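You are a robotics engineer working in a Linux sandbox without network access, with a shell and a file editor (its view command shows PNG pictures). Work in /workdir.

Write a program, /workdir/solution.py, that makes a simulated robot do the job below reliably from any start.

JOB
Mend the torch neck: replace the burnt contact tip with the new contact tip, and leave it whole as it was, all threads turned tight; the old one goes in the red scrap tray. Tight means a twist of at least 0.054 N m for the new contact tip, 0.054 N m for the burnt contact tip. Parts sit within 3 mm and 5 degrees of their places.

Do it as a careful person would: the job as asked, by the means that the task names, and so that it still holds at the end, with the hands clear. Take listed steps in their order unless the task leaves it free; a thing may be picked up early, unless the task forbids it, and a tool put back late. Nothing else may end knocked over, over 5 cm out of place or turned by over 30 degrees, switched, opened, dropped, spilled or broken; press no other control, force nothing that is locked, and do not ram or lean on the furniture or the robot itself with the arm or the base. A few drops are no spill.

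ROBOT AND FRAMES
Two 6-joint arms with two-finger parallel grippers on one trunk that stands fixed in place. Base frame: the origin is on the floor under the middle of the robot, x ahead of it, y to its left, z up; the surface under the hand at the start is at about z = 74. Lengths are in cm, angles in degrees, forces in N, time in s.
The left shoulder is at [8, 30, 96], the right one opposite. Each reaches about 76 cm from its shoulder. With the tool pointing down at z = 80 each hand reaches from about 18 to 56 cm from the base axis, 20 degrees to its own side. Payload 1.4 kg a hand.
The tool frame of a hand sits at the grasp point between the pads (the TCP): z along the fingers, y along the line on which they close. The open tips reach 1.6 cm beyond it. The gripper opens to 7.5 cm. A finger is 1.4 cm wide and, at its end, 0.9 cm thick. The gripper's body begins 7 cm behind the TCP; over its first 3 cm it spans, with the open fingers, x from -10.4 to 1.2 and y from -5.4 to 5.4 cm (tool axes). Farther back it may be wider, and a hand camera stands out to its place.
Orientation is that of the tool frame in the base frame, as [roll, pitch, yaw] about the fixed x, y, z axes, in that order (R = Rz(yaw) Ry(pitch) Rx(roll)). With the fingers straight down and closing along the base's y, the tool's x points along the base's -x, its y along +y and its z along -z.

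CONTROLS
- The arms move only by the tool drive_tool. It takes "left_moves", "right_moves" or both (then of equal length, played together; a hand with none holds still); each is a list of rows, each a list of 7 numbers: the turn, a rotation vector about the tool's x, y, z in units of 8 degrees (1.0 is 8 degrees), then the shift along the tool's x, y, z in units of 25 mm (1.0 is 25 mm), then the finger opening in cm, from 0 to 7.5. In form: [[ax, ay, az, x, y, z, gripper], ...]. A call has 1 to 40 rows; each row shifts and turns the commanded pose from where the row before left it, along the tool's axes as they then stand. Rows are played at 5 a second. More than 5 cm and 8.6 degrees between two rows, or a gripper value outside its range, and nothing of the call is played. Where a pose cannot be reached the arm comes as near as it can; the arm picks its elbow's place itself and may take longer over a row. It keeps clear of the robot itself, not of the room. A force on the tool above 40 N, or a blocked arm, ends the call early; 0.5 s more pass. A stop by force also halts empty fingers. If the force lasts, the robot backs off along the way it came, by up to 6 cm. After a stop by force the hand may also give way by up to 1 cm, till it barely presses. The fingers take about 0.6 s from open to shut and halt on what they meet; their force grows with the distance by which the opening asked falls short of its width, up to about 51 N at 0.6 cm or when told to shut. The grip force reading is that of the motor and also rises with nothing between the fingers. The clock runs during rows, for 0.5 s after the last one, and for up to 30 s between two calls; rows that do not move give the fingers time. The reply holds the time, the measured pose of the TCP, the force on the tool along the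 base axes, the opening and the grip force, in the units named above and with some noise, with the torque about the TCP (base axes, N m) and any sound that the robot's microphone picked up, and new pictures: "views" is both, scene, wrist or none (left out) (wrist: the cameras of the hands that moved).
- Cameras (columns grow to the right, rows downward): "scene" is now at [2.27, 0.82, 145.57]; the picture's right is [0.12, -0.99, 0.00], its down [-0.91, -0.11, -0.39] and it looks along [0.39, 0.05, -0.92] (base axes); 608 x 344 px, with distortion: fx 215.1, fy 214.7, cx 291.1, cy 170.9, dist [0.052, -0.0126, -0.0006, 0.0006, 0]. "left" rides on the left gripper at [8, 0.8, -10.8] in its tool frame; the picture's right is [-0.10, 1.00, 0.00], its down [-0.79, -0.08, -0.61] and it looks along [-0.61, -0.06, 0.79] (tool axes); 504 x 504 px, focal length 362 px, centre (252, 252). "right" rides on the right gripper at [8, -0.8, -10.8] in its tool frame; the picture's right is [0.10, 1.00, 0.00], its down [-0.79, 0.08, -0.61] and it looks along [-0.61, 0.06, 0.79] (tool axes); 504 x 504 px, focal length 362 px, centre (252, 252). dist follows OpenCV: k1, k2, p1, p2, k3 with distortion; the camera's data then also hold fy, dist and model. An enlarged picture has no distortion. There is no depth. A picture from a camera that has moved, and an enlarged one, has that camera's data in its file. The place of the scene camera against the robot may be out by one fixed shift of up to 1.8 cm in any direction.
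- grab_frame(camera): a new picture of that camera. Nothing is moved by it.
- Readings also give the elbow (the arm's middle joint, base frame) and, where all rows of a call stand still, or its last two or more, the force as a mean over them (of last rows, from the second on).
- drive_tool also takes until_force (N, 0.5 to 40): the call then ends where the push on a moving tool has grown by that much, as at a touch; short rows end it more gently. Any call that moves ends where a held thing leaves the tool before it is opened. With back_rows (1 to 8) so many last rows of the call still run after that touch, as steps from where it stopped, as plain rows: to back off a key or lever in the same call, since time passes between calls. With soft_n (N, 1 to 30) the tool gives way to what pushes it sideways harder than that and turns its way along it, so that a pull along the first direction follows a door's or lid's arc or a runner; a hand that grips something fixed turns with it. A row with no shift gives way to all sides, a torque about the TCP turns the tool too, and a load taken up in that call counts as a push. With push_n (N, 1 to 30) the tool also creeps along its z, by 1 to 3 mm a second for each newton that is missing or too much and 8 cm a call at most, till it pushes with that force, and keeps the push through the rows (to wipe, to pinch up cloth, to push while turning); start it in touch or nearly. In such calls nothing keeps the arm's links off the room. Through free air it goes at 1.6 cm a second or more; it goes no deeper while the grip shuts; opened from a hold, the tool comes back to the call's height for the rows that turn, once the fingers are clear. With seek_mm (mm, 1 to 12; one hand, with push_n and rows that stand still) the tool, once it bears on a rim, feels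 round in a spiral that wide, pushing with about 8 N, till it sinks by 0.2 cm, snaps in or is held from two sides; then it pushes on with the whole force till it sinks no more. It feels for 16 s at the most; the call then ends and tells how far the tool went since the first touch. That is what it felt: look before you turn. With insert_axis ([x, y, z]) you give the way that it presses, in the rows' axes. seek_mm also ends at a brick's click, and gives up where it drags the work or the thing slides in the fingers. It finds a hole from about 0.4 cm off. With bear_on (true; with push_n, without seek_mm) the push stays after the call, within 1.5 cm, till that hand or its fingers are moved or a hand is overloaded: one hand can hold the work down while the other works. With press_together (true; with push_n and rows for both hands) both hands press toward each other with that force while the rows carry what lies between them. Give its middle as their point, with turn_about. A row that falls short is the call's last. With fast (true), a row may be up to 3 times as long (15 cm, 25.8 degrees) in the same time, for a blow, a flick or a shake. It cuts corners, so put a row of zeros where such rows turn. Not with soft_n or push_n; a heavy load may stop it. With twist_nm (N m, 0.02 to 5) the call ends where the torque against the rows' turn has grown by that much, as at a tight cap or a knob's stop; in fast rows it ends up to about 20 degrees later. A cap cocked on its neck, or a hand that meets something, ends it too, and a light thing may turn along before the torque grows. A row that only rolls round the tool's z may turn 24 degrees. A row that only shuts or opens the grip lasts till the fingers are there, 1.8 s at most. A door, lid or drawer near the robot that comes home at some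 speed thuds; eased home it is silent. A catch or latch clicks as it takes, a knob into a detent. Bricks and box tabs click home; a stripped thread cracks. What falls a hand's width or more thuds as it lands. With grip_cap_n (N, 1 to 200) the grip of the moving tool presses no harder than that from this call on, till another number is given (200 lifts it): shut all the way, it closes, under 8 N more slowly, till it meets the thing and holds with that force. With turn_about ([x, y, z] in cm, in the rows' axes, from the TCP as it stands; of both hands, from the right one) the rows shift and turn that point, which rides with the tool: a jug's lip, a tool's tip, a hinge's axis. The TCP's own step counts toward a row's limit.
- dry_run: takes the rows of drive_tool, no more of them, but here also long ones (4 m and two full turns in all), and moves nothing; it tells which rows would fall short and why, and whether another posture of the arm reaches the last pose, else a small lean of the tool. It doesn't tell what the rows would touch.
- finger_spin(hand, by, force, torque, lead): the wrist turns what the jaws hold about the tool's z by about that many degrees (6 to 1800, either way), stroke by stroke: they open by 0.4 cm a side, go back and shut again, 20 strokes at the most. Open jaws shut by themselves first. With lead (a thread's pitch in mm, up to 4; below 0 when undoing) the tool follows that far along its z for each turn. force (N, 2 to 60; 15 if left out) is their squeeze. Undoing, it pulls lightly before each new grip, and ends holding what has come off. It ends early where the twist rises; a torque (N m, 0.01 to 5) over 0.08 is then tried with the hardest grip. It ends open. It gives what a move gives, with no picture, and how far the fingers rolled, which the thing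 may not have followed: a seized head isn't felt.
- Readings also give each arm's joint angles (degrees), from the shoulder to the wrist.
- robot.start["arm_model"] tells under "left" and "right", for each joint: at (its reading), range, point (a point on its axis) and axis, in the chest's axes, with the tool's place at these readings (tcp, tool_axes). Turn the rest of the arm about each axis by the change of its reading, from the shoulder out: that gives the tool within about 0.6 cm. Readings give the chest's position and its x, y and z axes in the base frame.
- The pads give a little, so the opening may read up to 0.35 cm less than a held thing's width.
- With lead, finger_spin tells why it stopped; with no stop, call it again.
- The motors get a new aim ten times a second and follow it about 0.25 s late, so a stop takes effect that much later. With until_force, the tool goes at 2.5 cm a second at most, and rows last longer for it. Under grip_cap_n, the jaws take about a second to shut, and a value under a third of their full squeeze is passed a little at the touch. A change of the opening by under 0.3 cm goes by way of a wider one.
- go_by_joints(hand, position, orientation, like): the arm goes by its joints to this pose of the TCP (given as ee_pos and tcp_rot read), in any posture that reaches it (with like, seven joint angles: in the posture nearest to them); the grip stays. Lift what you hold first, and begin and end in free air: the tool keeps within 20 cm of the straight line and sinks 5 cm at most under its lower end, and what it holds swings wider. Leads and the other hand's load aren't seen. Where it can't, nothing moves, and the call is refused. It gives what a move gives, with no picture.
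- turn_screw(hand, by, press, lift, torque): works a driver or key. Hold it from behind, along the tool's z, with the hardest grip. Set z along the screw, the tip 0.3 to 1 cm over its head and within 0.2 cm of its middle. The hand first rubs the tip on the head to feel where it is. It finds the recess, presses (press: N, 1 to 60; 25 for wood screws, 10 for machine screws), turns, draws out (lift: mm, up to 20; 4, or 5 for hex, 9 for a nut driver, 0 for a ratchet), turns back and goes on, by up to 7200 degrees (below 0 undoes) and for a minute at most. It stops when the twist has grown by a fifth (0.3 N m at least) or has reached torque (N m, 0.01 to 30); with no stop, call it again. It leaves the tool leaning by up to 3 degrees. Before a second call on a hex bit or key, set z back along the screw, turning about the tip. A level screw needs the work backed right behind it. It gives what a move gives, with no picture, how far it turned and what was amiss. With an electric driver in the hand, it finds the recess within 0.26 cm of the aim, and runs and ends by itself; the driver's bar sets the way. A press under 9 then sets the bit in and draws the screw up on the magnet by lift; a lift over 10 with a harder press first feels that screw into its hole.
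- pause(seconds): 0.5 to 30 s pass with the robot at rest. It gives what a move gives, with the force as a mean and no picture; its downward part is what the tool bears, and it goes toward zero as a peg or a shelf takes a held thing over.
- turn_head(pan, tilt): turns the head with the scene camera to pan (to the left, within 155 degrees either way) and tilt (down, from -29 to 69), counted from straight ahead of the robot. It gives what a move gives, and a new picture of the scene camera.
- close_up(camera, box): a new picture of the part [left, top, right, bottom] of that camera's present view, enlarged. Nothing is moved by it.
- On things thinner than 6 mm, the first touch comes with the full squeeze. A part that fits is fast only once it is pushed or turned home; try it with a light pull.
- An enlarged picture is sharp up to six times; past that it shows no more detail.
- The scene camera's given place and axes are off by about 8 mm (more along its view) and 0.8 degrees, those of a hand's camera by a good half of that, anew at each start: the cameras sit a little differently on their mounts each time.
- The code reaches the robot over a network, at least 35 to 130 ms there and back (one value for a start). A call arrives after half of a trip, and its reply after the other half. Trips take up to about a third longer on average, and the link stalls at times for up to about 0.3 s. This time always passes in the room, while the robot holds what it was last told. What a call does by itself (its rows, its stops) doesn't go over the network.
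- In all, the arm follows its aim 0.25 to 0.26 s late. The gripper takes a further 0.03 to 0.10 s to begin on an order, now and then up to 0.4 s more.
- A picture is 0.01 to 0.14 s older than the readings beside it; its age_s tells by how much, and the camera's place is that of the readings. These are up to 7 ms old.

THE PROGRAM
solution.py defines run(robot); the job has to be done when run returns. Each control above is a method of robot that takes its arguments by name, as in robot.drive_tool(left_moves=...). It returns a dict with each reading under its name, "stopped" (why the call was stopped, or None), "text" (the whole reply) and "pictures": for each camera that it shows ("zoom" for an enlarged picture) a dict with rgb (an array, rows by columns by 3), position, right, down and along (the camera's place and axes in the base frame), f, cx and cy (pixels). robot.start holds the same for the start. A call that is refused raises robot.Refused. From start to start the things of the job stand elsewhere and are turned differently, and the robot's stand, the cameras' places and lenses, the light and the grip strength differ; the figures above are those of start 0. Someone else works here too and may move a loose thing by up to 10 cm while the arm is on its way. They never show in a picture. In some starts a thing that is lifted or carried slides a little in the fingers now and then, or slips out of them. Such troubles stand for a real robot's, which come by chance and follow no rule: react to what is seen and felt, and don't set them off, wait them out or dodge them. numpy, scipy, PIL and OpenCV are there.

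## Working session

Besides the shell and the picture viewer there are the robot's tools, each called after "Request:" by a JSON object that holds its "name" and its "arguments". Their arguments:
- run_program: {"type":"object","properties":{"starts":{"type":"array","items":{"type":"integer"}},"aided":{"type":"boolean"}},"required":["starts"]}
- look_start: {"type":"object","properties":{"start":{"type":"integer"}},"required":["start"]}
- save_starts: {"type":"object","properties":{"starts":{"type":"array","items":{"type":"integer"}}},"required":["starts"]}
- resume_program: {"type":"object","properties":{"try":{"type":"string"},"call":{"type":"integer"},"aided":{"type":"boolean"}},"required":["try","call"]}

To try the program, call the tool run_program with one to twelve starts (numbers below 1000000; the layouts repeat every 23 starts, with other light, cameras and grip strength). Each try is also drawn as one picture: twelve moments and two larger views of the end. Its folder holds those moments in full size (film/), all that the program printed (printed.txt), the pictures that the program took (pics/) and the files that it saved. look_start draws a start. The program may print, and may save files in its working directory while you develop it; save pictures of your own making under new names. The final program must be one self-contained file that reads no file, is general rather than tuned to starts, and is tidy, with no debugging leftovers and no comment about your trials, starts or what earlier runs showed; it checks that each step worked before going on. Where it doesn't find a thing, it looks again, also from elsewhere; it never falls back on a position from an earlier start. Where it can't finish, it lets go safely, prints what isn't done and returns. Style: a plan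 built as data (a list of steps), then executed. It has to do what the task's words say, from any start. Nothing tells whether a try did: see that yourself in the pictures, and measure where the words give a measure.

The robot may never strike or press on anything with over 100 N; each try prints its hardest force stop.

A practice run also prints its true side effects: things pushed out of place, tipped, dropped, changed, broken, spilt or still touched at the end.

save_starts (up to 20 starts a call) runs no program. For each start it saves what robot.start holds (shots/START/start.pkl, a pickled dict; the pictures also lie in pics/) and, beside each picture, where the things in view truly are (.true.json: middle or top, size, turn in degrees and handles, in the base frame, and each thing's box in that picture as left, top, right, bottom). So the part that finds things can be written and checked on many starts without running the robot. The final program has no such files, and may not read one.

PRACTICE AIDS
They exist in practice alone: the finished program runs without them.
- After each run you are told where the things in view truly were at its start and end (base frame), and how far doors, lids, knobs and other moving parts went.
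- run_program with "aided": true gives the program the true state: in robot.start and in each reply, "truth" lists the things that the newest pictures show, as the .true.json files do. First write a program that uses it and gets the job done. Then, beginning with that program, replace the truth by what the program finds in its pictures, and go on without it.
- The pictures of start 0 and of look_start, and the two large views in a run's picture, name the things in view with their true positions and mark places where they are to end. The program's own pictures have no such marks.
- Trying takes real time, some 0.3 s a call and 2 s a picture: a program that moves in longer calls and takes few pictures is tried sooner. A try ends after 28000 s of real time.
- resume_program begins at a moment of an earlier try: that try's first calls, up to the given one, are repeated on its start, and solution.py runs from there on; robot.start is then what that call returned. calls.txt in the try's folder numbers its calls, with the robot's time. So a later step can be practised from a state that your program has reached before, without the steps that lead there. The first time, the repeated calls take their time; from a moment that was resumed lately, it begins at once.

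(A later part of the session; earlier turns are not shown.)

Request:
{"name": "run_program", "arguments": {"starts": [0,1,2,3,4,5,6,7,9,10,11,18], "aided": true}}

```text
start 0: the program ran to its end; ended at 1079 s after 519 calls; force stops 0; side effects: none; picture: runs/032_start0/film.png
truly, at the start (base frame, cm): new contact tip middle [52.5, -8.3, 76.1], turned -7.0 degrees; gas nozzle middle [44.9, -8.0, 87.9], turned -90.0 degrees; red scrap tray top [34.4, 11.0, 74.4], turned 90.0 degrees; yellow plug middle [37.0, 45.5, 74.7], turned 0.0 degrees; blue plug middle [44.8, 45.1, 74.7], turned 0.0 degrees; red plug middle [40.9, 47.7, 74.7], turned 0.0 degrees; green plug middle [29.2, 44.7, 74.7], turned 0.0 degrees; black plug middle [33.1, 47.1, 74.7], turned 0.0 degrees; red scrap tray middle [34.4, 11.0, 75.4], turned -90.0 degrees; leaflet middle [66.0, 0.5, 87.3], turned -91.0 degrees
truly, at the end (base frame, cm): new contact tip middle [46.1, -11.1, 74.6], turned -59.0 degrees; gas nozzle middle [34.9, -10.3, 75.2], turned 48.0 degrees; red scrap tray top [34.4, 11.0, 74.4], turned 90.0 degrees; green plug middle [29.2, 44.7, 74.7], turned 0.0 degrees; black plug middle [33.1, 47.1, 74.7], turned 0.0 degrees; yellow plug middle [37.0, 45.5, 74.7], turned 0.0 degrees; red plug middle [40.9, 47.7, 74.7], turned 0.0 degrees; blue plug middle [44.8, 45.1, 74.7], turned 0.0 degrees; red scrap tray middle [34.4, 11.0, 75.4], turned -90.0 degrees
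Trouble: the new tip slipped out of the fingers
Trouble: there is no way to grip the new tip where it is
Trouble: there is no way to grip the new tip where it is
Trouble: there is no way to grip the new tip where it is
Trouble: there is no way to grip the new tip where it is
Trouble: there is no way to grip the new tip where it is
Trouble: the right arm stopped: stopped in row 14 (right hand): the held thing left the tool; the commanded pose is now the measured one
Trouble: there is no way to grip the new tip where it is
Trouble: there is no way to grip the new tip where it is
Not done: start the new tip in its thread; screw the new tip tight; push the nozzle back on

start 1: the program ran to its end; ended at 1290 s after 589 calls; force stops 0; side effects: tn tip burnt was dropped, not set down; picture: runs/032_start1/film.png
truly, at the start (base frame, cm): new contact tip middle [47.4, -21.2, 76.1], turned -42.0 degrees; gas nozzle middle [44.9, -3.0, 87.9], turned -90.0 degrees; red scrap tray top [34.4, 16.0, 74.4], turned 90.0 degrees; red scrap tray middle [34.4, 16.0, 75.4], turned -90.0 degrees; yellow plug middle [37.0, 50.5, 74.7], turned 0.0 degrees; blue plug middle [44.8, 50.1, 74.7], turned 0.0 degrees; green plug middle [29.2, 49.7, 74.7], turned 0.0 degrees; red plug middle [40.9, 52.7, 74.7], turned 0.0 degrees; black plug middle [33.1, 52.1, 74.7], turned 0.0 degrees; leaflet middle [63.6, -4.1, 87.3], turned -89.0 degrees
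truly, at the end (base frame, cm): new contact tip middle [47.4, -21.2, 76.1], turned -42.0 degrees; gas nozzle middle [33.3, 2.3, 77.4], turned -122.0 degrees; burnt contact tip middle [49.9, -0.5, 74.6], turned 7.0 degrees; red scrap tray top [34.4, 16.0, 74.4], turned 90.0 degrees; green plug middle [29.2, 49.7, 74.7], turned 0.0 degrees; black plug middle [33.1, 52.1, 74.7], turned 0.0 degrees; yellow plug middle [37.0, 50.5, 74.7], turned 0.0 degrees; red plug middle [40.9, 52.7, 74.7], turned 0.0 degrees; blue plug middle [44.8, 50.1, 74.7], turned 0.0 degrees; red scrap tray middle [34.4, 16.0, 75.4], turned -90.0 degrees
Trouble: the burnt tip slipped out of the fingers
Trouble: there is no way to grip the burnt tip where it is
Trouble: there is no way to grip the burnt tip where it is
Trouble: the burnt tip is not to be seen
Trouble: the burnt tip is not to be seen
Trouble: there is no way to grip the burnt tip where it is
Trouble: the burnt tip is not to be seen
Trouble: the burnt tip is not to be seen
Not done: put the burnt tip in the scrap tray; start the new tip in its thread; screw the new tip tight; push the nozzle back on

start 2: the program ran to its end; ended at 934 s after 433 calls; force stops 0; side effects: none; picture: runs/032_start2/film.png
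truly, at the start (base frame, cm): new contact tip middle [42.5, 1.4, 76.1], turned 45.0 degrees; gas nozzle middle [44.9, 7.0, 87.9], turned -90.0 degrees; red scrap tray top [34.4, 26.0, 74.4], turned 90.0 degrees; red scrap tray middle [34.4, 26.0, 75.4], turned -90.0 degrees; blue plug middle [44.8, 60.1, 74.7], turned 0.0 degrees; yellow plug middle [37.0, 60.5, 74.7], turned 0.0 degrees; leaflet middle [71.8, 17.6, 87.3], turned -71.0 degrees; red plug middle [40.9, 62.7, 74.7], turned 0.0 degrees
truly, at the end (base frame, cm): new contact tip middle [44.9, 7.0, 88.9], turned 119.0 degrees; gas nozzle middle [44.9, 7.0, 87.9], turned -85.0 degrees; burnt contact tip middle [34.5, 26.0, 76.5], turned -15.0 degrees; red scrap tray top [34.4, 26.0, 74.4], turned 90.0 degrees; red scrap tray middle [34.4, 26.0, 75.4], turned -90.0 degrees; green plug middle [29.2, 59.7, 74.7], turned 0.0 degrees; yellow plug middle [37.0, 60.5, 74.7], turned 0.0 degrees; black plug middle [33.1, 62.1, 74.7], turned 0.0 degrees; blue plug middle [44.8, 60.1, 74.7], turned 0.0 degrees
Trouble: the new tip slipped out of the fingers
Done: the new tip is tight, the nozzle is on, and the burnt tip is in the scrap tray.

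start 3: the program ran to its end; ended at 1165 s after 572 calls; force stops 0; side effects: none; picture: runs/032_start3/film.png
truly, at the start (base frame, cm): gas nozzle middle [44.9, 7.0, 87.9], turned -90.0 degrees; red scrap tray top [36.6, 4.9, 74.4], turned 49.0 degrees; red scrap tray middle [36.6, 4.9, 75.4], turned -131.0 degrees; blue plug middle [44.8, 60.1, 74.7], turned 0.0 degrees
truly, at the end (base frame, cm): new contact tip middle [44.9, 7.0, 88.9], turned -83.0 degrees; gas nozzle middle [44.9, 7.0, 87.9], turned 93.0 degrees; red scrap tray top [36.6, 4.9, 74.4], turned 49.0 degrees; green plug middle [29.2, 59.7, 74.7], turned 0.0 degrees; yellow plug middle [37.0, 60.5, 74.7], turned 0.0 degrees; black plug middle [33.1, 62.1, 74.7], turned 0.0 degrees; red plug middle [40.9, 62.7, 74.7], turned 0.0 degrees; red scrap tray middle [36.6, 4.9, 75.4], turned -131.0 degrees
Trouble: the nozzle slipped out of the fingers
Trouble: the left arm stopped: stopped in row 20 (left hand): the held thing left the tool; the commanded pose is now the measured one
Trouble: the nozzle has to be gripped anew
Trouble: the left arm stopped: stopped in row 2 (left hand): the arm was blocked; the commanded pose is now the measured one
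Done: the new tip is tight, the nozzle is on, and the burnt tip is in the scrap tray.

start 4: the program ran to its end; ended at 949 s after 447 calls; force stops 0; side effects: none; picture: runs/032_start4/film.png
truly, at the start (base frame, cm): new contact tip middle [51.0, 7.6, 76.1], turned 132.0 degrees; gas nozzle middle [48.0, 1.3, 87.9], turned -45.0 degrees; red scrap tray top [48.2, -10.9, 74.4], turned 83.0 degrees; leaflet middle [62.7, 32.5, 87.3], turned -35.0 degrees; red scrap tray middle [48.2, -10.9, 75.4], turned -97.0 degrees
truly, at the end (base frame, cm): new contact tip middle [48.0, 1.3, 88.9], turned -127.0 degrees; gas nozzle middle [48.0, 1.4, 87.9], turned -25.0 degrees; burnt contact tip middle [51.9, -7.9, 76.3], turned 14.0 degrees; red scrap tray top [48.2, -10.9, 74.4], turned 83.0 degrees; leaflet middle [62.7, 32.5, 87.3], turned -35.0 degrees; red scrap tray middle [48.2, -10.9, 75.4], turned -97.0 degrees
Trouble: the burnt tip slipped out of the fingers
Done: the new tip is tight, the nozzle is on, and the burnt tip is in the scrap tray.

start 5: the program ran to its end; ended at 972 s after 448 calls; force stops 0; side effects: none; picture: runs/032_start5/film.png
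truly, at the start (base frame, cm): gas nozzle middle [44.9, -3.0, 87.9], turned -90.0 degrees; red scrap tray top [34.4, 16.0, 74.4], turned 90.0 degrees; red scrap tray middle [34.4, 16.0, 75.4], turned -90.0 degrees; yellow plug middle [37.0, 50.5, 74.7], turned 0.0 degrees; blue plug middle [44.8, 50.1, 74.7], turned 0.0 degrees; green plug middle [29.2, 49.7, 74.7], turned 0.0 degrees; red plug middle [40.9, 52.7, 74.7], turned 0.0 degrees; black plug middle [33.1, 52.1, 74.7], turned 0.0 degrees; leaflet middle [74.5, -5.0, 87.3], turned -79.0 degrees
truly, at the end (base frame, cm): new contact tip middle [44.9, -3.0, 88.9], turned -158.0 degrees; gas nozzle middle [44.9, -3.0, 87.9], turned -99.0 degrees; red scrap tray top [34.4, 16.0, 74.4], turned 90.0 degrees; green plug middle [29.2, 49.7, 74.7], turned 0.0 degrees; black plug middle [33.1, 52.1, 74.7], turned 0.0 degrees; yellow plug middle [37.0, 50.5, 74.7], turned 0.0 degrees; red plug middle [40.9, 52.7, 74.7], turned 0.0 degrees; blue plug middle [44.8, 50.1, 74.7], turned 0.0 degrees; red scrap tray middle [34.4, 16.0, 75.4], turned -90.0 degrees
Trouble: the nozzle slipped out of the fingers
Done: the new tip is tight, the nozzle is on, and the burnt tip is in the scrap tray.

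start 6: the program ran to its end; ended at 1123 s after 554 calls; force stops 0; side effects: none; picture: runs/032_start6/film.png
truly, at the start (base frame, cm): new contact tip middle [49.4, -21.4, 76.1], turned 2.0 degrees; gas nozzle middle [44.9, -13.0, 87.9], turned -90.0 degrees; red scrap tray top [34.4, 6.0, 74.4], turned 90.0 degrees; yellow plug middle [37.0, 40.5, 74.7], turned 0.0 degrees; blue plug middle [44.8, 40.1, 74.7], turned 0.0 degrees; red plug middle [40.9, 42.7, 74.7], turned 0.0 degrees; black plug middle [33.1, 42.1, 74.7], turned 0.0 degrees; green plug middle [29.2, 39.7, 74.7], turned 0.0 degrees; red scrap tray middle [34.4, 6.0, 75.4], turned -90.0 degrees; leaflet middle [74.3, -3.8, 87.3], turned -74.0 degrees
truly, at the end (base frame, cm): new contact tip middle [44.9, -13.0, 88.9], turned 77.0 degrees; gas nozzle middle [44.9, -13.0, 87.9], turned -156.0 degrees; burnt contact tip middle [36.0, 2.8, 76.5], turned 5.0 degrees; red scrap tray top [34.4, 6.0, 74.4], turned 90.0 degrees; green plug middle [29.2, 39.7, 74.7], turned 0.0 degrees; black plug middle [33.1, 42.1, 74.7], turned 0.0 degrees; yellow plug middle [37.0, 40.5, 74.7], turned 0.0 degrees; red plug middle [40.9, 42.7, 74.7], turned 0.0 degrees; blue plug middle [44.8, 40.1, 74.7], turned 0.0 degrees; red scrap tray middle [34.4, 6.0, 75.4], turned -90.0 degrees
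Trouble: the burnt tip slipped out of the fingers
Trouble: there is no way to grip the burnt tip where it is
Trouble: the right arm stopped: stopped in row 9 (right hand): the held thing left the tool; the commanded pose is now the measured one
Trouble: the right arm stopped: stopped in row 12 (right hand): the held thing left the tool; the commanded pose is now the measured one
Trouble: the right arm stopped: stopped in row 2 (right hand): the arm was blocked; the commanded pose is now the measured one
Done: the new tip is tight, the nozzle is on, and the burnt tip is in the scrap tray.

start 7: the program ran to its end; ended at 1071 s after 533 calls; force stops 0; side effects: none; picture: runs/032_start7/film.png
truly, at the start (base frame, cm): new contact tip middle [50.1, -2.1, 76.1], turned -72.0 degrees; gas nozzle middle [39.9, -3.0, 87.9], turned -90.0 degrees; red scrap tray top [29.4, 16.0, 74.4], turned 90.0 degrees; red scrap tray middle [29.4, 16.0, 75.4], turned -90.0 degrees; blue plug middle [39.8, 50.1, 74.7], turned 0.0 degrees; leaflet middle [63.2, -3.0, 87.3], turned -89.0 degrees
truly, at the end (base frame, cm): new contact tip middle [39.9, -3.0, 88.9], turned -18.0 degrees; gas nozzle middle [28.5, 0.7, 75.3], turned 40.0 degrees; burnt contact tip middle [29.6, 16.7, 76.5], turned -14.0 degrees; red scrap tray top [29.4, 16.0, 74.4], turned 90.0 degrees; yellow plug middle [32.0, 50.5, 74.7], turned 0.0 degrees; green plug middle [24.2, 49.7, 74.7], turned 0.0 degrees; black plug middle [28.1, 52.1, 74.7], turned 0.0 degrees; red plug middle [35.9, 52.7, 74.7], turned 0.0 degrees; blue plug middle [39.8, 50.1, 74.7], turned 0.0 degrees; red scrap tray middle [29.4, 16.0, 75.4], turned -90.0 degrees
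Trouble: the nozzle slipped out of the fingers
Trouble: the tip's holder is not to be seen
Trouble: the tip's holder is not to be seen
Trouble: the tip's holder is not to be seen
Trouble: the tip's holder is not to be seen
Trouble: the tip's holder is not to be seen
Trouble: the tip's holder is not to be seen
Trouble: the tip's holder is not to be seen
Not done: push the nozzle back on

start 9: the program ran to its end; ended at 1030 s after 477 calls; force stops 0; side effects: none; picture: runs/032_start9/film.png
truly, at the start (base frame, cm): new contact tip middle [43.5, -4.9, 76.1], turned 59.0 degrees; gas nozzle middle [44.9, -3.0, 87.9], turned -90.0 degrees; red scrap tray top [34.4, 16.0, 74.4], turned 90.0 degrees; red scrap tray middle [34.4, 16.0, 75.4], turned -90.0 degrees; yellow plug middle [37.0, 50.5, 74.7], turned 0.0 degrees; blue plug middle [44.8, 50.1, 74.7], turned 0.0 degrees; red plug middle [40.9, 52.7, 74.7], turned 0.0 degrees; leaflet middle [73.2, -12.7, 87.3], turned -96.0 degrees
truly, at the end (base frame, cm): new contact tip middle [44.9, -3.0, 88.9], turned -96.0 degrees; gas nozzle middle [44.9, -3.0, 87.9], turned -88.0 degrees; burnt contact tip middle [35.2, 17.5, 76.5], turned -14.0 degrees; red scrap tray top [34.4, 16.0, 74.4], turned 90.0 degrees; green plug middle [29.2, 49.7, 74.7], turned 0.0 degrees; black plug middle [33.1, 52.1, 74.7], turned 0.0 degrees; yellow plug middle [37.0, 50.5, 74.7], turned 0.0 degrees; red plug middle [40.9, 52.7, 74.7], turned 0.0 degrees; blue plug middle [44.8, 50.1, 74.7], turned 0.0 degrees; red scrap tray middle [34.4, 16.0, 75.4], turned -90.0 degrees
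Trouble: the new tip slipped out of the fingers
Trouble: the new tip has to be gripped anew
Done: the new tip is tight, the nozzle is on, and the burnt tip is in the scrap tray.

start 10: the program ran to its end; ended at 961 s after 454 calls; force stops 0; side effects: none; picture: runs/032_start10/film.png
truly, at the start (base frame, cm): new contact tip middle [40.4, -13.8, 76.1], turned -81.0 degrees; gas nozzle middle [43.8, -12.7, 87.9], turned -135.0 degrees; red scrap tray top [49.8, 8.2, 74.4], turned 45.0 degrees; leaflet middle [61.4, -24.8, 87.3], turned -119.0 degrees; red scrap tray middle [49.8, 8.2, 75.4], turned -135.0 degrees; green plug middle [69.9, 35.6, 74.7], turned -45.0 degrees; black plug middle [74.4, 34.6, 74.7], turned -45.0 degrees; yellow plug middle [76.0, 30.7, 74.7], turned -45.0 degrees; red plug middle [80.3, 29.5, 74.7], turned -45.0 degrees; blue plug middle [81.2, 24.9, 74.7], turned -45.0 degrees
truly, at the end (base frame, cm): new contact tip middle [43.8, -12.7, 88.9], turned -58.0 degrees; gas nozzle middle [43.7, -12.7, 87.9], turned -119.0 degrees; burnt contact tip middle [49.6, 8.2, 75.0], turned -49.0 degrees; red scrap tray top [49.8, 8.2, 74.4], turned 45.0 degrees; leaflet middle [61.4, -24.8, 87.3], turned -119.0 degrees; red scrap tray middle [49.8, 8.2, 75.4], turned -135.0 degrees
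Trouble: the burnt tip slipped out of the fingers
Done: the new tip is tight, the nozzle is on, and the burnt tip is in the scrap tray.

start 11: the program ran to its end; ended at 943 s after 453 calls; force stops 0; side effects: none; picture: runs/032_start11/film.png
truly, at the start (base frame, cm): new contact tip middle [29.6, -0.5, 76.1], turned -91.0 degrees; gas nozzle middle [34.9, 7.0, 87.9], turned -90.0 degrees; red scrap tray top [24.4, 26.0, 74.4], turned 90.0 degrees; red scrap tray middle [24.4, 26.0, 75.4], turned -90.0 degrees; leaflet middle [65.6, 14.1, 87.3], turned -92.0 degrees; yellow plug middle [27.0, 60.5, 74.7], turned 0.0 degrees; red plug middle [30.9, 62.7, 74.7], turned 0.0 degrees; green plug middle [19.2, 59.7, 74.7], turned 0.0 degrees; black plug middle [23.1, 62.1, 74.7], turned 0.0 degrees
truly, at the end (base frame, cm): new contact tip middle [29.6, -0.5, 76.1], turned -91.0 degrees; gas nozzle middle [24.8, 8.5, 77.4], turned -130.0 degrees; burnt contact tip middle [40.0, 1.4, 74.6], turned 124.0 degrees; red scrap tray top [24.4, 26.0, 74.4], turned 90.0 degrees; red scrap tray middle [24.4, 26.0, 75.4], turned -90.0 degrees; blue plug middle [34.8, 60.1, 74.7], turned 0.0 degrees; yellow plug middle [27.0, 60.5, 74.7], turned 0.0 degrees; green plug middle [19.2, 59.7, 74.7], turned 0.0 degrees; red plug middle [30.9, 62.7, 74.7], turned 0.0 degrees; black plug middle [23.1, 62.1, 74.7], turned 0.0 degrees
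Trouble: the left arm stopped: stopped in row 14 (left hand): the held thing left the tool; the commanded pose is now the measured one
Trouble: there is no way to grip the burnt tip where it is
Trouble: there is no way to grip the burnt tip where it is
Trouble: the scrap tray is out of the right hand's reach
Trouble: the burnt tip is not where it was
Trouble: the scrap tray is out of the left hand's reach
Trouble: the scrap tray is out of the left hand's reach
Trouble: the scrap tray is out of the left hand's reach
Not done: put the burnt tip in the scrap tray; start the new tip in its thread; screw the new tip tight; push the nozzle back on

start 18: the program ran to its end; ended at 998 s after 470 calls; force stops 0; side effects: none; picture: runs/032_start18/film.png
truly, at the start (base frame, cm): new contact tip middle [43.0, -13.3, 76.1], turned -112.0 degrees; gas nozzle middle [44.9, 2.0, 87.9], turned -90.0 degrees; red scrap tray top [34.4, 21.0, 74.4], turned 90.0 degrees; red scrap tray middle [34.4, 21.0, 75.4], turned -90.0 degrees; blue plug middle [44.8, 55.1, 74.7], turned 0.0 degrees; yellow plug middle [37.0, 55.5, 74.7], turned 0.0 degrees; green plug middle [29.2, 54.7, 74.7], turned 0.0 degrees; red plug middle [40.9, 57.7, 74.7], turned 0.0 degrees; black plug middle [33.1, 57.1, 74.7], turned 0.0 degrees; leaflet middle [68.6, 2.4, 87.3], turned -98.0 degrees
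truly, at the end (base frame, cm): new contact tip middle [44.9, 2.0, 88.9], turned -97.0 degrees; gas nozzle middle [44.5, -3.2, 75.3], turned 171.0 degrees; burnt contact tip middle [34.5, 21.0, 76.5], turned -62.0 degrees; red scrap tray top [34.4, 21.0, 74.4], turned 90.0 degrees; green plug middle [29.2, 54.7, 74.7], turned 0.0 degrees; yellow plug middle [37.0, 55.5, 74.7], turned 0.0 degrees; black plug middle [33.1, 57.1, 74.7], turned 0.0 degrees; red scrap tray middle [34.4, 21.0, 75.4], turned -90.0 degrees; red plug middle [40.9, 57.7, 74.7], turned 0.0 degrees
Trouble: the nozzle slipped out of the fingers
Trouble: there is no way to grip the nozzle where it is
Trouble: there is no way to grip the nozzle where it is
Trouble: there is no way to grip the nozzle where it is
Trouble: there is no way to grip the nozzle where it is
Trouble: there is no way to grip the nozzle where it is
Trouble: there is no way to grip the nozzle where it is
Trouble: there is no way to grip the nozzle where it is
Not done: push the nozzle back on
```

```bash
cd /workdir; wc -l src/*.py; cat tools/build.sh; cat src/a_base.py src/dbg.py src/b_arm.py
```

```text
  116 src/a_base.py
  307 src/b_arm.py
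  231 src/c_fit.py
  201 src/d_eye.py
   58 src/dbg.py
  372 src/e_hand.py
  598 src/f_job.py
   22 src/x_dry.py
    6 src/z_dev.py
   34 src/z_drop.py
 1945 total
#!/bin/bash
# build.sh file... : dev build with debug hooks
cd /workdir; cat src/a_base.py src/dbg.py src/b_arm.py src/c_fit.py src/d_eye.py $(ls src/e_hand.py src/f_job.py 2>/dev/null) "$@" > solution.py; python3 -m py_compile solution.py
import collections
import functools
import itertools
import math

import cv2
import numpy as np
from scipy.ndimage import gaussian_filter1d
from scipy.optimize import least_squares
from scipy.spatial.transform import Rotation

UP = np.array([0.0, 0.0, 1.0])
TABLE = 74.0


class Trouble(Exception):
    """A step did not work out."""


# ---------------------------------------------------------------- geometry

def unit(v):
    return v / np.linalg.norm(v, axis=-1, keepdims=True)


def turn(vector):
    """Rotation matrix of a rotation vector in radians."""
    return cv2.Rodrigues(np.array(vector, float))[0]


def turn_vector(matrix):
    return Rotation.from_matrix(matrix).as_rotvec()


def pose(rotation, position):
    out = np.eye(4)
    out[:3, :3], out[:3, 3] = rotation, position
    return out


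def apply(frame, points):
    return np.asarray(points) @ frame[:3, :3].T + frame[:3, 3]


def shifted(frame, shift):
    return pose(frame[:3, :3], frame[:3, 3] + shift)


def swung(frame, pivot, vector):
    """The frame turned about a point of the room."""
    rotation = turn(vector)
    return pose(rotation @ frame[:3, :3], pivot + rotation @ (frame[:3, 3] - pivot))


def blend(a, b, share):
    rotation = a[:3, :3] @ turn(share * turn_vector(a[:3, :3].T @ b[:3, :3]))
    return pose(rotation, a[:3, 3] + share * (b[:3, 3] - a[:3, 3]))


def heading(yaw):
    return np.array([math.cos(math.radians(yaw)), math.sin(math.radians(yaw)), 0.0])


def yaw_of(vector):
    return math.degrees(math.atan2(vector[1], vector[0]))


def wrapped(degrees):
    return (degrees + 180) % 360 - 180


def flat_pose(point, yaw):
    """A frame that lies on the bench."""
    return pose(turn(UP * math.radians(yaw)), [point[0], point[1], TABLE])


def backed(tool, distance):
    return shifted(tool, -distance * tool[:3, 2])


def tool_pose(point, yaw, lean, held=(0.0, 0.0, 0.0)):
    """Fingers down, leaning toward yaw, with the tool's point `held` at `point`."""
    rotation = turn(UP * math.radians(yaw)) @ turn([0, -math.radians(lean), 0]) @ np.diag([-1.0, 1.0, -1.0])
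    return pose(rotation, np.asarray(point) - rotation @ held)


def angle(a, b):
    return math.degrees(math.acos(np.clip(unit(a) @ unit(b), -1, 1)))


def camera_pose(picture):
    axes = np.array([picture["right"], picture["down"], picture["along"]]).T
    return pose(Rotation.from_matrix(axes).as_matrix(), picture["position"])


def pixel(picture, points):
    """Array indices (column, row) of points given in the camera's frame."""
    flat = points[..., :2] / points[..., 2:]
    k = picture.get("dist", (0, 0))
    r2 = (flat ** 2).sum(-1, keepdims=True)
    flat = flat * (1 + k[0] * r2 + k[1] * r2 ** 2)
    return flat * [picture["f"], picture.get("fy", picture["f"])] + [picture["cx"] - 0.5, picture["cy"] - 0.5]


def ray(picture, pixels):
    """Directions (z = 1) in the camera's frame of pixels of an undistorted picture."""
    flat = (np.asarray(pixels, float) + 0.5 - [picture["cx"], picture["cy"]]) / picture["f"]
    return np.concatenate([flat, np.ones_like(flat[..., :1])], -1)


def ground(picture, pixels, level):
    """Where the rays of pixels meet a level plane."""
    camera = picture["camera"]
    rays = ray(picture, pixels) @ camera[:3, :3].T
    return camera[:3, 3] + rays * (level - camera[2, 3]) / np.minimum(rays[..., 2:], -1e-3)


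import pickle, atexit
np.set_printoptions(precision=2, suppress=True, linewidth=180)
LOG = []
LOGF = open("log.txt", "w")
def log(*a):
    print(*a, file=LOGF, flush=True)
def dump():
    pickle.dump(LOG, open("log.pkl", "wb"))
def note(kind, **k):
    arm = k.pop("arm", None)
    if arm is not None:
        k.update(side=arm.side, q=arm.q.copy(), slack=arm.slack.copy(), errors=arm.errors.copy(), opening=arm.opening, camera=arm.camera(), eye=arm.eye(), t=arm.reply["t"])
    for n in list(k):
        if isinstance(k[n], Sighting): k[n] = (k[n].origin, k[n].axis, k[n].quality)
        if isinstance(k[n], Shape): k[n] = [a for a, b in globals().items() if b is k[n]][0]
    if "picture" in k:
        k["picture"] = dict(k["picture"]); k["picture"]["rgb"] = cv2.imencode(".png", k["picture"]["rgb"], [cv2.IMWRITE_PNG_COMPRESSION, 1])[1]
    if "what" in k: k["what"] = str(k["what"])
    k["kind"] = kind; k["call"] = CALLS[0]; LOG.append(k)
    if kind == "sight":
        f = Sighting(*k["found"]); w = f.moved(k["camera"]); h = f.moved(k["eye"])
        log(f"#{CALLS[0]} t{k['t']:.0f} sight {k['shape']} q{f.quality:.2f} s{k['score']:.2f} room", w.origin, np.degrees(w.axis[:2]).round(1), "tool", h.origin, np.degrees(h.axis[:2]).round(1))
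    elif kind == "calibrate":
        log("calibrate", k["errors"], "rms %.2f" % np.sqrt(np.mean(k["rest"] ** 2)))
    elif kind == "finger":
        log("finger", k["opening"], k["ray"], np.array(k["widths"]))
    else:
        log(f"#{CALLS[0]} t{CALLS[1]:.0f}", kind, *[f"{a}={b}" for a, b in k.items() if a not in ("kind", "call", "picture", "q", "slack", "errors", "camera", "eye", "side")])
CALLS = [0, 0]
SEEN = {}
def watch(things):
    for t in things:
        if "centre" in t and ("tip" in t["name"] or "nozzle" in t["name"] or "tray" in t["name"]):
            now = np.r_[t["centre"], t["tilt"] / 10]
            if t["name"] not in SEEN or np.abs(now - SEEN[t["name"]]).max() > 0.15:
                SEEN[t["name"]] = now; log(f"#{CALLS[0]}   TRUE", t["name"], t["centre"], "tilt", t["tilt"], "yaw", t["yaw"])
class Spy:
    def __init__(s, robot):
        s._r = robot; s.start = robot.start; s.Refused = robot.Refused
    def __getattr__(s, name):
        f = getattr(s._r, name)
        def g(**k):
            r = f(**k); CALLS[0] += 1; CALLS[1] = r.get("t", CALLS[1])
            if r.get("truth"): watch(r["truth"])
            if name not in ("close_up", "grab_frame"):
                odd = [l for l in r["text"].split("\n") if not l.startswith(("t:", "left_", "right_", "chest", "head", "right joints", "left joints"))]
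                LOG.append(dict(kind="call", call=CALLS[0], name=name, args=k, reply={a: b for a, b in r.items() if a not in ("pictures", "text", "truth")}))
                if odd or r["stopped"]: log(f"#{CALLS[0]} !!", name, r["stopped"], odd)
            return r
        return g
def state(arm, tag=""):
    T = arm.tool()
    log(f"#{CALLS[0]} t{arm.reply['t']:.0f} {tag}", T[:3, 3], "lag", (arm.q - arm.aim).round(1) if arm.aim is not None else None, "f", arm.force, "m", arm.moment, "o", arm.opening, arm.reply[arm.side + "_grasp_force"])
def truth(r, name):
    for t in r.get("truth", []):
        if t["name"] == name and "centre" in t: return np.array(t["centre"])


# ---------------------------------------------------------------- the arm

JOINTS = [0, 1, 3, 4, 5, 6]
FRICTION = np.array([0.4, 1.7, 1.05, 1.1, 1.05, 0.8])    # degrees by which a moving joint trails its aim
SCATTER = np.array([0.12, 0.3, 0.25, 0.2, 0.18, 0.18])   # degrees by which a short move misses
STIFFNESS = np.array([1.4, 1.4, 1.4, 0.18, 0.18, 0.18])  # N m for each degree by which a joint trails
PLAY = np.array([0.17, 0, 0, 0, 0, 0])                   # degrees of backlash to either side
# Errors that are calibrated: joint zeros, sag, camera shift, camera turn, shift of the whole arm.
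ERROR_SIZE = np.array([2.0] * 6 + [1.5] * 3 + [0.45] * 3 + [0.5] * 3 + [2.0, 2.0, 0.1])
HAND_CORNERS = np.array([(-10.4, y, z) for y in (-5.4, 0, 5.4) for z in (-6.5, -10)]
                        + [(1.2, -5.4, -8), (1.2, 5.4, -8), (10.3, 0, -12), (0, 0, 1.6), (-7.9, 0, -18), (-4.4, 0, -26)])


class Arm:
    """One arm: its kinematics, the calibration of its errors, and moves that make up for friction."""

    def __init__(self, robot, side):
        self.robot, self.side = robot, side
        model = robot.start["arm_model"][side]
        chest = np.array(robot.start["chest position"])
        self.zero = np.array(model["at"])[JOINTS]
        self.limits = np.array(model["range"])[JOINTS]
        self.points = np.array(model["point"])[JOINTS] + chest
        self.axes = unit(np.array(model["axis"])[JOINTS])
        self.home = pose(Rotation.from_matrix(np.array(model["tool_axes"]).T).as_matrix(), model["tcp"] + chest)
        self.mount = np.linalg.inv(self.home) @ camera_pose(robot.start["pictures"][side])
        self.errors = np.zeros(len(ERROR_SIZE))
        self.lag = np.array([FRICTION, FRICTION])
        self.slack = np.zeros(6)
        self.q = self.zero.copy()
        self.aim = None
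        self.grip = 7.5
        self.cast = 1.0
        self.read(robot.start)

    # -- kinematics

    def chain(self, q):
        """Tool pose and Jacobian (per radian) for joint angles."""
        rotation, shift, axes, points = np.eye(3), np.zeros(3), np.empty((6, 3)), np.empty((6, 3))
        for j in range(6):
            axes[j], points[j] = rotation @ self.axes[j], rotation @ self.points[j] + shift
            step = turn(axes[j] * math.radians(q[j] - self.zero[j]))
            rotation, shift = step @ rotation, points[j] + step @ (shift - points[j])
        tool = pose(rotation, shift) @ self.home
        return tool, np.vstack([np.cross(axes, tool[:3, 3] - points).T, axes.T])

    def invert(self, tool, seed):
        """Joint angles near the seed for a tool pose, or None."""
        q, weight = np.array(seed, float), np.array([1, 1, 1, 20, 20, 20.0])
        for _ in range(30):
            now, jacobian = self.chain(q)
            miss = np.r_[tool[:3, 3] - now[:3, 3], turn_vector(tool[:3, :3] @ now[:3, :3].T)] * weight
            if np.linalg.norm(miss) < 1e-3:
                return q
            jacobian = jacobian * weight[:, None]
            step = np.degrees(np.linalg.solve(jacobian.T @ jacobian + 0.05 * np.eye(6), jacobian.T @ miss))
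            q += step * min(1, 20 / np.abs(step).max())
        return None

    def levers(self, q):
        """How much the hand's weight loads the three pitch joints."""
        tool, jacobian = self.chain(q)
        arm = tool[:3, :3] @ [-4.0, 0.0, -11.0]
        return -(jacobian[2] + np.cross(jacobian[3:].T, arm)[:, 2])[1:4] / 30

    def bias(self, q, slack, errors=None):
        """True joint angles less their readings."""
        errors = self.errors if errors is None else errors
        return errors[:6] + np.r_[0, errors[6:9] * self.levers(q), 0, 0] - slack

    def tool(self, q=None, slack=None, errors=None):
        """Where the tool truly is."""
        q, slack = self.q if q is None else q, self.slack if slack is None else slack
        errors = self.errors if errors is None else errors
        return shifted(self.chain(q + self.bias(q, slack, errors))[0], errors[15:])

    def eye(self, errors=None):
        """The hand camera's true pose in the tool's frame."""
        errors = self.errors if errors is None else errors
        return pose(turn(np.radians(errors[12:15])) @ self.mount[:3, :3], self.mount[:3, 3] + errors[9:12])

    def camera(self):
        return self.tool() @ self.eye()

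    def bearing(self, point):
        return yaw_of(point - self.errors[15:] - self.points[0])

    def reach(self, point):
        return np.linalg.norm((point - self.points[0])[:2])

    def seed(self, tool):
        """Joint angles from which the search for a pose converges."""
        bearing = self.bearing(tool[:3, 3])
        roll = wrapped(yaw_of(tool[:3, 1]) - 90 - bearing)
        return np.array([bearing * self.axes[0][2], 25, 90, 55, 90, roll * self.axes[5][2]])

    def solve(self, tool, seed=None, margin=3.0):
        """Readings at which the tool truly has this pose, well inside the joints' ranges, or None."""
        true = self.invert(shifted(tool, -self.errors[15:]), self.seed(tool) if seed is None else seed)
        if true is None:
            return None
        q = true - self.bias(true, self.slack)
        q = true - self.bias(q, self.slack)
        inside = (q > self.limits[:, 0] + margin).all() and (q < self.limits[:, 1] - margin).all()
        return q if inside and q[2] > 26 + 2 * margin and self.body_gap(q) > margin - 1.5 else None

    def body_gap(self, q):
        """How far the hand is from the robot's stand, its trunk and the arm's own foot."""
        corners = apply(self.chain(q)[0], HAND_CORNERS)
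        x, y, z = corners.T
        foot = np.linalg.norm((corners - self.points[0])[:, :2], axis=1)
        return min(np.maximum(x - 17, z - 90).min(), np.maximum(x - 16.5, np.abs(y) - 15).min(), foot.min() - 8.5, 80 - q[2] / 2)

    # -- talking to the robot

    def read(self, reply):
        side = self.side
        rough = np.array(reply[side + "_joint angles"])[JOINTS]
        rotation = Rotation.from_euler("xyz", reply[side + "_tcp_rot"], degrees=True).as_matrix()
        fine = self.invert(pose(rotation, reply[side + "_ee_pos"]), rough)
        q = rough if fine is None or np.abs(fine - rough).max() > 1 else fine
        self.slack = np.clip(self.slack + q - self.q, -PLAY, PLAY)
        self.q, self.reply = q, reply
        self.opening = reply[side + "_opening"]
        self.force = np.array(reply[side + "_force"])
        self.moment = np.array(reply[side + "_moment"])

    def anchor(self):
        """Make the commanded pose a known one: the pose that the hand has now."""
        q = np.clip(self.q, self.limits[:, 0] + 1, self.limits[:, 1] - 1)
        tool = self.chain(q)[0]
        euler = Rotation.from_matrix(tool[:3, :3]).as_euler("xyz", degrees=True)
        self.read(self.robot.go_by_joints(hand=self.side, position=tool[:3, 3].tolist(), orientation=euler.tolist()))
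        self.aim = q

    def send(self, aims, grip=None, **options):
        """Play joint aims as rows."""
        if self.aim is None:
            self.anchor()
        grips = np.broadcast_to(self.grip if grip is None else grip, len(aims))
        rows, last = [], self.aim
        for aim, opening in zip(aims, grips):
            aim = np.clip(aim, self.limits[:, 0] + 0.5, self.limits[:, 1] - 0.5)
            for count in itertools.count(1):
                tools = [self.chain(last + (aim - last) * k / count)[0] for k in range(count + 1)]
                steps = [np.linalg.inv(a) @ b for a, b in zip(tools, tools[1:])]
                part = np.array([np.r_[np.degrees(turn_vector(s[:3, :3])) / 8, s[:3, 3] / 2.5, opening] for s in steps])
                if np.linalg.norm(part[:, :3], axis=1).max() < 1.05 and np.linalg.norm(part[:, 3:6], axis=1).max() < 1.9:
                    break
            rows += part.tolist()
            last = aim
        self.aim, self.grip = last, float(grips[-1])
        for first in range(0, len(rows), 40):
            self.drive(rows[first:first + 40], **options)

    def drive(self, rows, **options):
        reply = self.robot.drive_tool(**{self.side + "_moves": rows}, **options)
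        self.read(reply)
        if reply["stopped"] or "out of reach" in reply["text"]:
            self.aim = None
            raise Trouble("the %s arm stopped: %s" % (self.side, reply["stopped"] or "out of reach"))

    # -- moves

    def led(self, path):
        """Aims that make the joints follow a path of joint angles in spite of their friction."""
        aims, last, way = [], self.q, np.zeros(6)
        moving = np.ptp([last] + path, axis=0) > 0.7 * SCATTER
        for q in path:
            way = np.clip(way + (q - last) / 0.06, -1, 1) * moving
            aims.append(q + way * np.where(way > 0, self.lag[0], self.lag[1]))
            last = q
        return aims

    def follow(self, path, grip=None, **options):
        """Run along a path of joint angles and come to rest at its end."""
        aims = self.led(path)
        self.send(aims + [aims[-1]] * 2 + [path[-1]], grip, **options)

    def trace(self, tools):
        """Joint angles along a row of true tool poses."""
        path = [self.q]
        for tool in tools:
            path.append(self.solve(tool, path[-1], margin=0.5))
            if path[-1] is None:
                raise Trouble("a place is out of the %s arm's reach" % self.side)
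        return path[1:]

    def line(self, target, step=1.0):
        """Joint angles along the straight way to a true tool pose."""
        start = self.tool()
        far = np.linalg.norm(target[:3, 3] - start[:3, 3])
        swing = np.degrees(np.linalg.norm(turn_vector(start[:3, :3].T @ target[:3, :3])))
        count = max(1, math.ceil(far / step), math.ceil(swing / 4))
        return self.trace(blend(start, target, k / count) for k in range(1, count + 1))

    def arc(self, start, pivot, degrees, rise=0.0):
        """Joint angles for a turn about an upright axis."""
        count = max(1, math.ceil(abs(degrees) / 5))
        shares = np.arange(1, count + 1) / count
        return self.trace(shifted(swung(start, pivot, UP * math.radians(degrees * s)), UP * rise * s) for s in shares)

    def sweep(self, q, start=None):
        """Joint angles on the direct way between two postures."""
        start = self.q if start is None else start
        far = np.linalg.norm(self.chain(q)[0][:3, 3] - self.chain(start)[0][:3, 3])
        count = max(1, math.ceil(np.abs((q - start) / [4, 4, 5, 5, 5, 7]).max()), math.ceil(far / 2))
        return [start + (q - start) * k / count for k in range(1, count + 1)]

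    def slide(self, target, step=1.0, grip=None):
        self.follow(self.line(target, step), grip)

    def motions(self, point):
        """How a point of the tool moves (a column for each joint, per radian)."""
        tool, jacobian = self.chain(self.q)
        return jacobian[:3] + np.cross(jacobian[3:].T, tool[:3, :3] @ point).T

    def shoulder_way(self, point):
        """How a point of the tool moves when the shoulder alone raises it by 1 cm, and the joints' turn for that."""
        way = self.motions(point)[:, 1]
        return way / way[2], np.eye(6)[1] * math.degrees(1 / way[2])

    def per_newton(self, point):
        """By how much the joints' aims must lead for a point of the tool to push straight down with 1 N."""
        return -self.motions(point)[2] / 100 / STIFFNESS

    def bob(self, point, level):
        """Bring a point of the tool to a level by the shoulder alone; friction keeps the other joints still."""
        self.anchor()
        step = self.shoulder_way(point)[1] * (level - apply(self.tool(), point)[2])
        self.follow([self.q + step * share for share in np.linspace(0.2, 1, 5)])

    def miss(self, target, point, tolerance, way=UP):
        """How far a point of the tool and the tool's attitude are from a target, in units of the tolerance
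        (tool x, tool y, height, tilt, yaw), and how the joints change that. A miss along `way` is one of height."""
        now, jacobian = self.tool(), self.chain(self.q)[1]
        across = unit(now[:3, 1] * [1, 1, 0])
        scale = np.zeros((6, 6))
        scale[:3, :3] = np.array([np.cross(UP, across), across, UP]) / np.array(tolerance[:3])[:, None]
        scale[:2, 2] = -scale[:2, :2] @ way[:2]
        scale[3:, 3:] = np.diag(1 / np.radians([tolerance[3], tolerance[3], tolerance[4]]))
        jacobian[:3] = self.motions(point)
        miss = np.r_[apply(target, point) - apply(now, point), turn_vector(target[:3, :3] @ now[:3, :3].T)]
        return scale @ miss, scale @ jacobian * math.pi / 180

    def nudge(self, miss, jacobian):
        """Move those joints that are likely to leave the least miss, and learn their friction.
        Returns whether any move promised a gain."""
        best, step = 0.8 * (miss ** 2).sum(), np.zeros(6)
        for count in range(1, 7):
            for chosen in map(list, itertools.combinations(range(6), count)):
                part = jacobian[:, chosen]
                change = np.linalg.solve(part.T @ part + 0.01 * np.eye(count), part.T @ miss)
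                scatter = np.maximum(SCATTER[chosen], 1.6 * SCATTER[chosen] - np.abs(change))
                cost = ((miss - part @ change) ** 2).sum() + ((part * scatter) ** 2).sum()
                if cost < best:
                    best, step = cost, np.zeros(6)
                    step[chosen] = change
        if not step.any():
            return False
        way = np.sign(step)
        before, goal = self.q, self.q + step + np.abs(way) * (way * PLAY - self.slack)
        aim = goal + way * np.where(way > 0, self.lag[0], self.lag[1])
        self.send([aim] * 3 + [goal])
        for j in np.flatnonzero(way):
            row = int(way[j] < 0)
            trailed = (aim[j] - self.q[j]) * way[j]
            moved = (self.q[j] - before[j]) * way[j] > 0.08
            lag = self.lag[row, j] + (0.4 * (trailed - self.lag[row, j]) if moved else 0.12)
            self.lag[row, j] = np.clip(lag, 0.4 * FRICTION[j], 1.8 * FRICTION[j])
        return True

    def settle(self, target, point, tolerance, tries=6, way=UP):
        """Nudge the joints till the tool is within the tolerance of a target. Returns the miss that is left."""
        self.anchor()
        miss, jacobian = self.miss(target, point, tolerance, way)
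        for _ in range(tries):
            if np.abs(miss).max() < 1 or not self.nudge(miss, jacobian):
                break
            miss, jacobian = self.miss(target, point, tolerance, way)
        note("settle", miss=miss * np.array(tolerance)[[0, 1, 2, 3, 3, 4]], tries=_)
        return np.abs(miss).max()

    def fingers(self, opening, rows=4, **options):
        """Set the opening with the arm at rest."""
        if self.aim is None:
            self.anchor()
        self.send([self.aim] * rows, opening, **options)

    # -- pictures

    def snap(self):
        picture = self.robot.grab_frame(camera=self.side)["pictures"][self.side]
        self.cast = colour_cast(picture["rgb"])
        return dict(picture, camera=self.camera(), cast=self.cast)

    def zoom(self, points, border=12, most=6):
        """An enlarged picture that takes in these points, given in the hand camera's frame."""
        view = self.robot.start["pictures"][self.side]
        size, pixels = len(view["rgb"]), pixel(view, np.reshape(points, (-1, 3)))
        low, high = pixels.min(0), pixels.max(0)
        half = int(np.clip((high - low).max() / 2 + border, size / 2 / most, size / 2))
        x, y = np.clip((low + high) / 2, half, size - half).astype(int).tolist()
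        reply = self.robot.close_up(camera=self.side, box=[x - half, y - half, x + half, y + half])
        return dict(reply["pictures"]["zoom"], camera=self.camera(), cast=self.cast)
```

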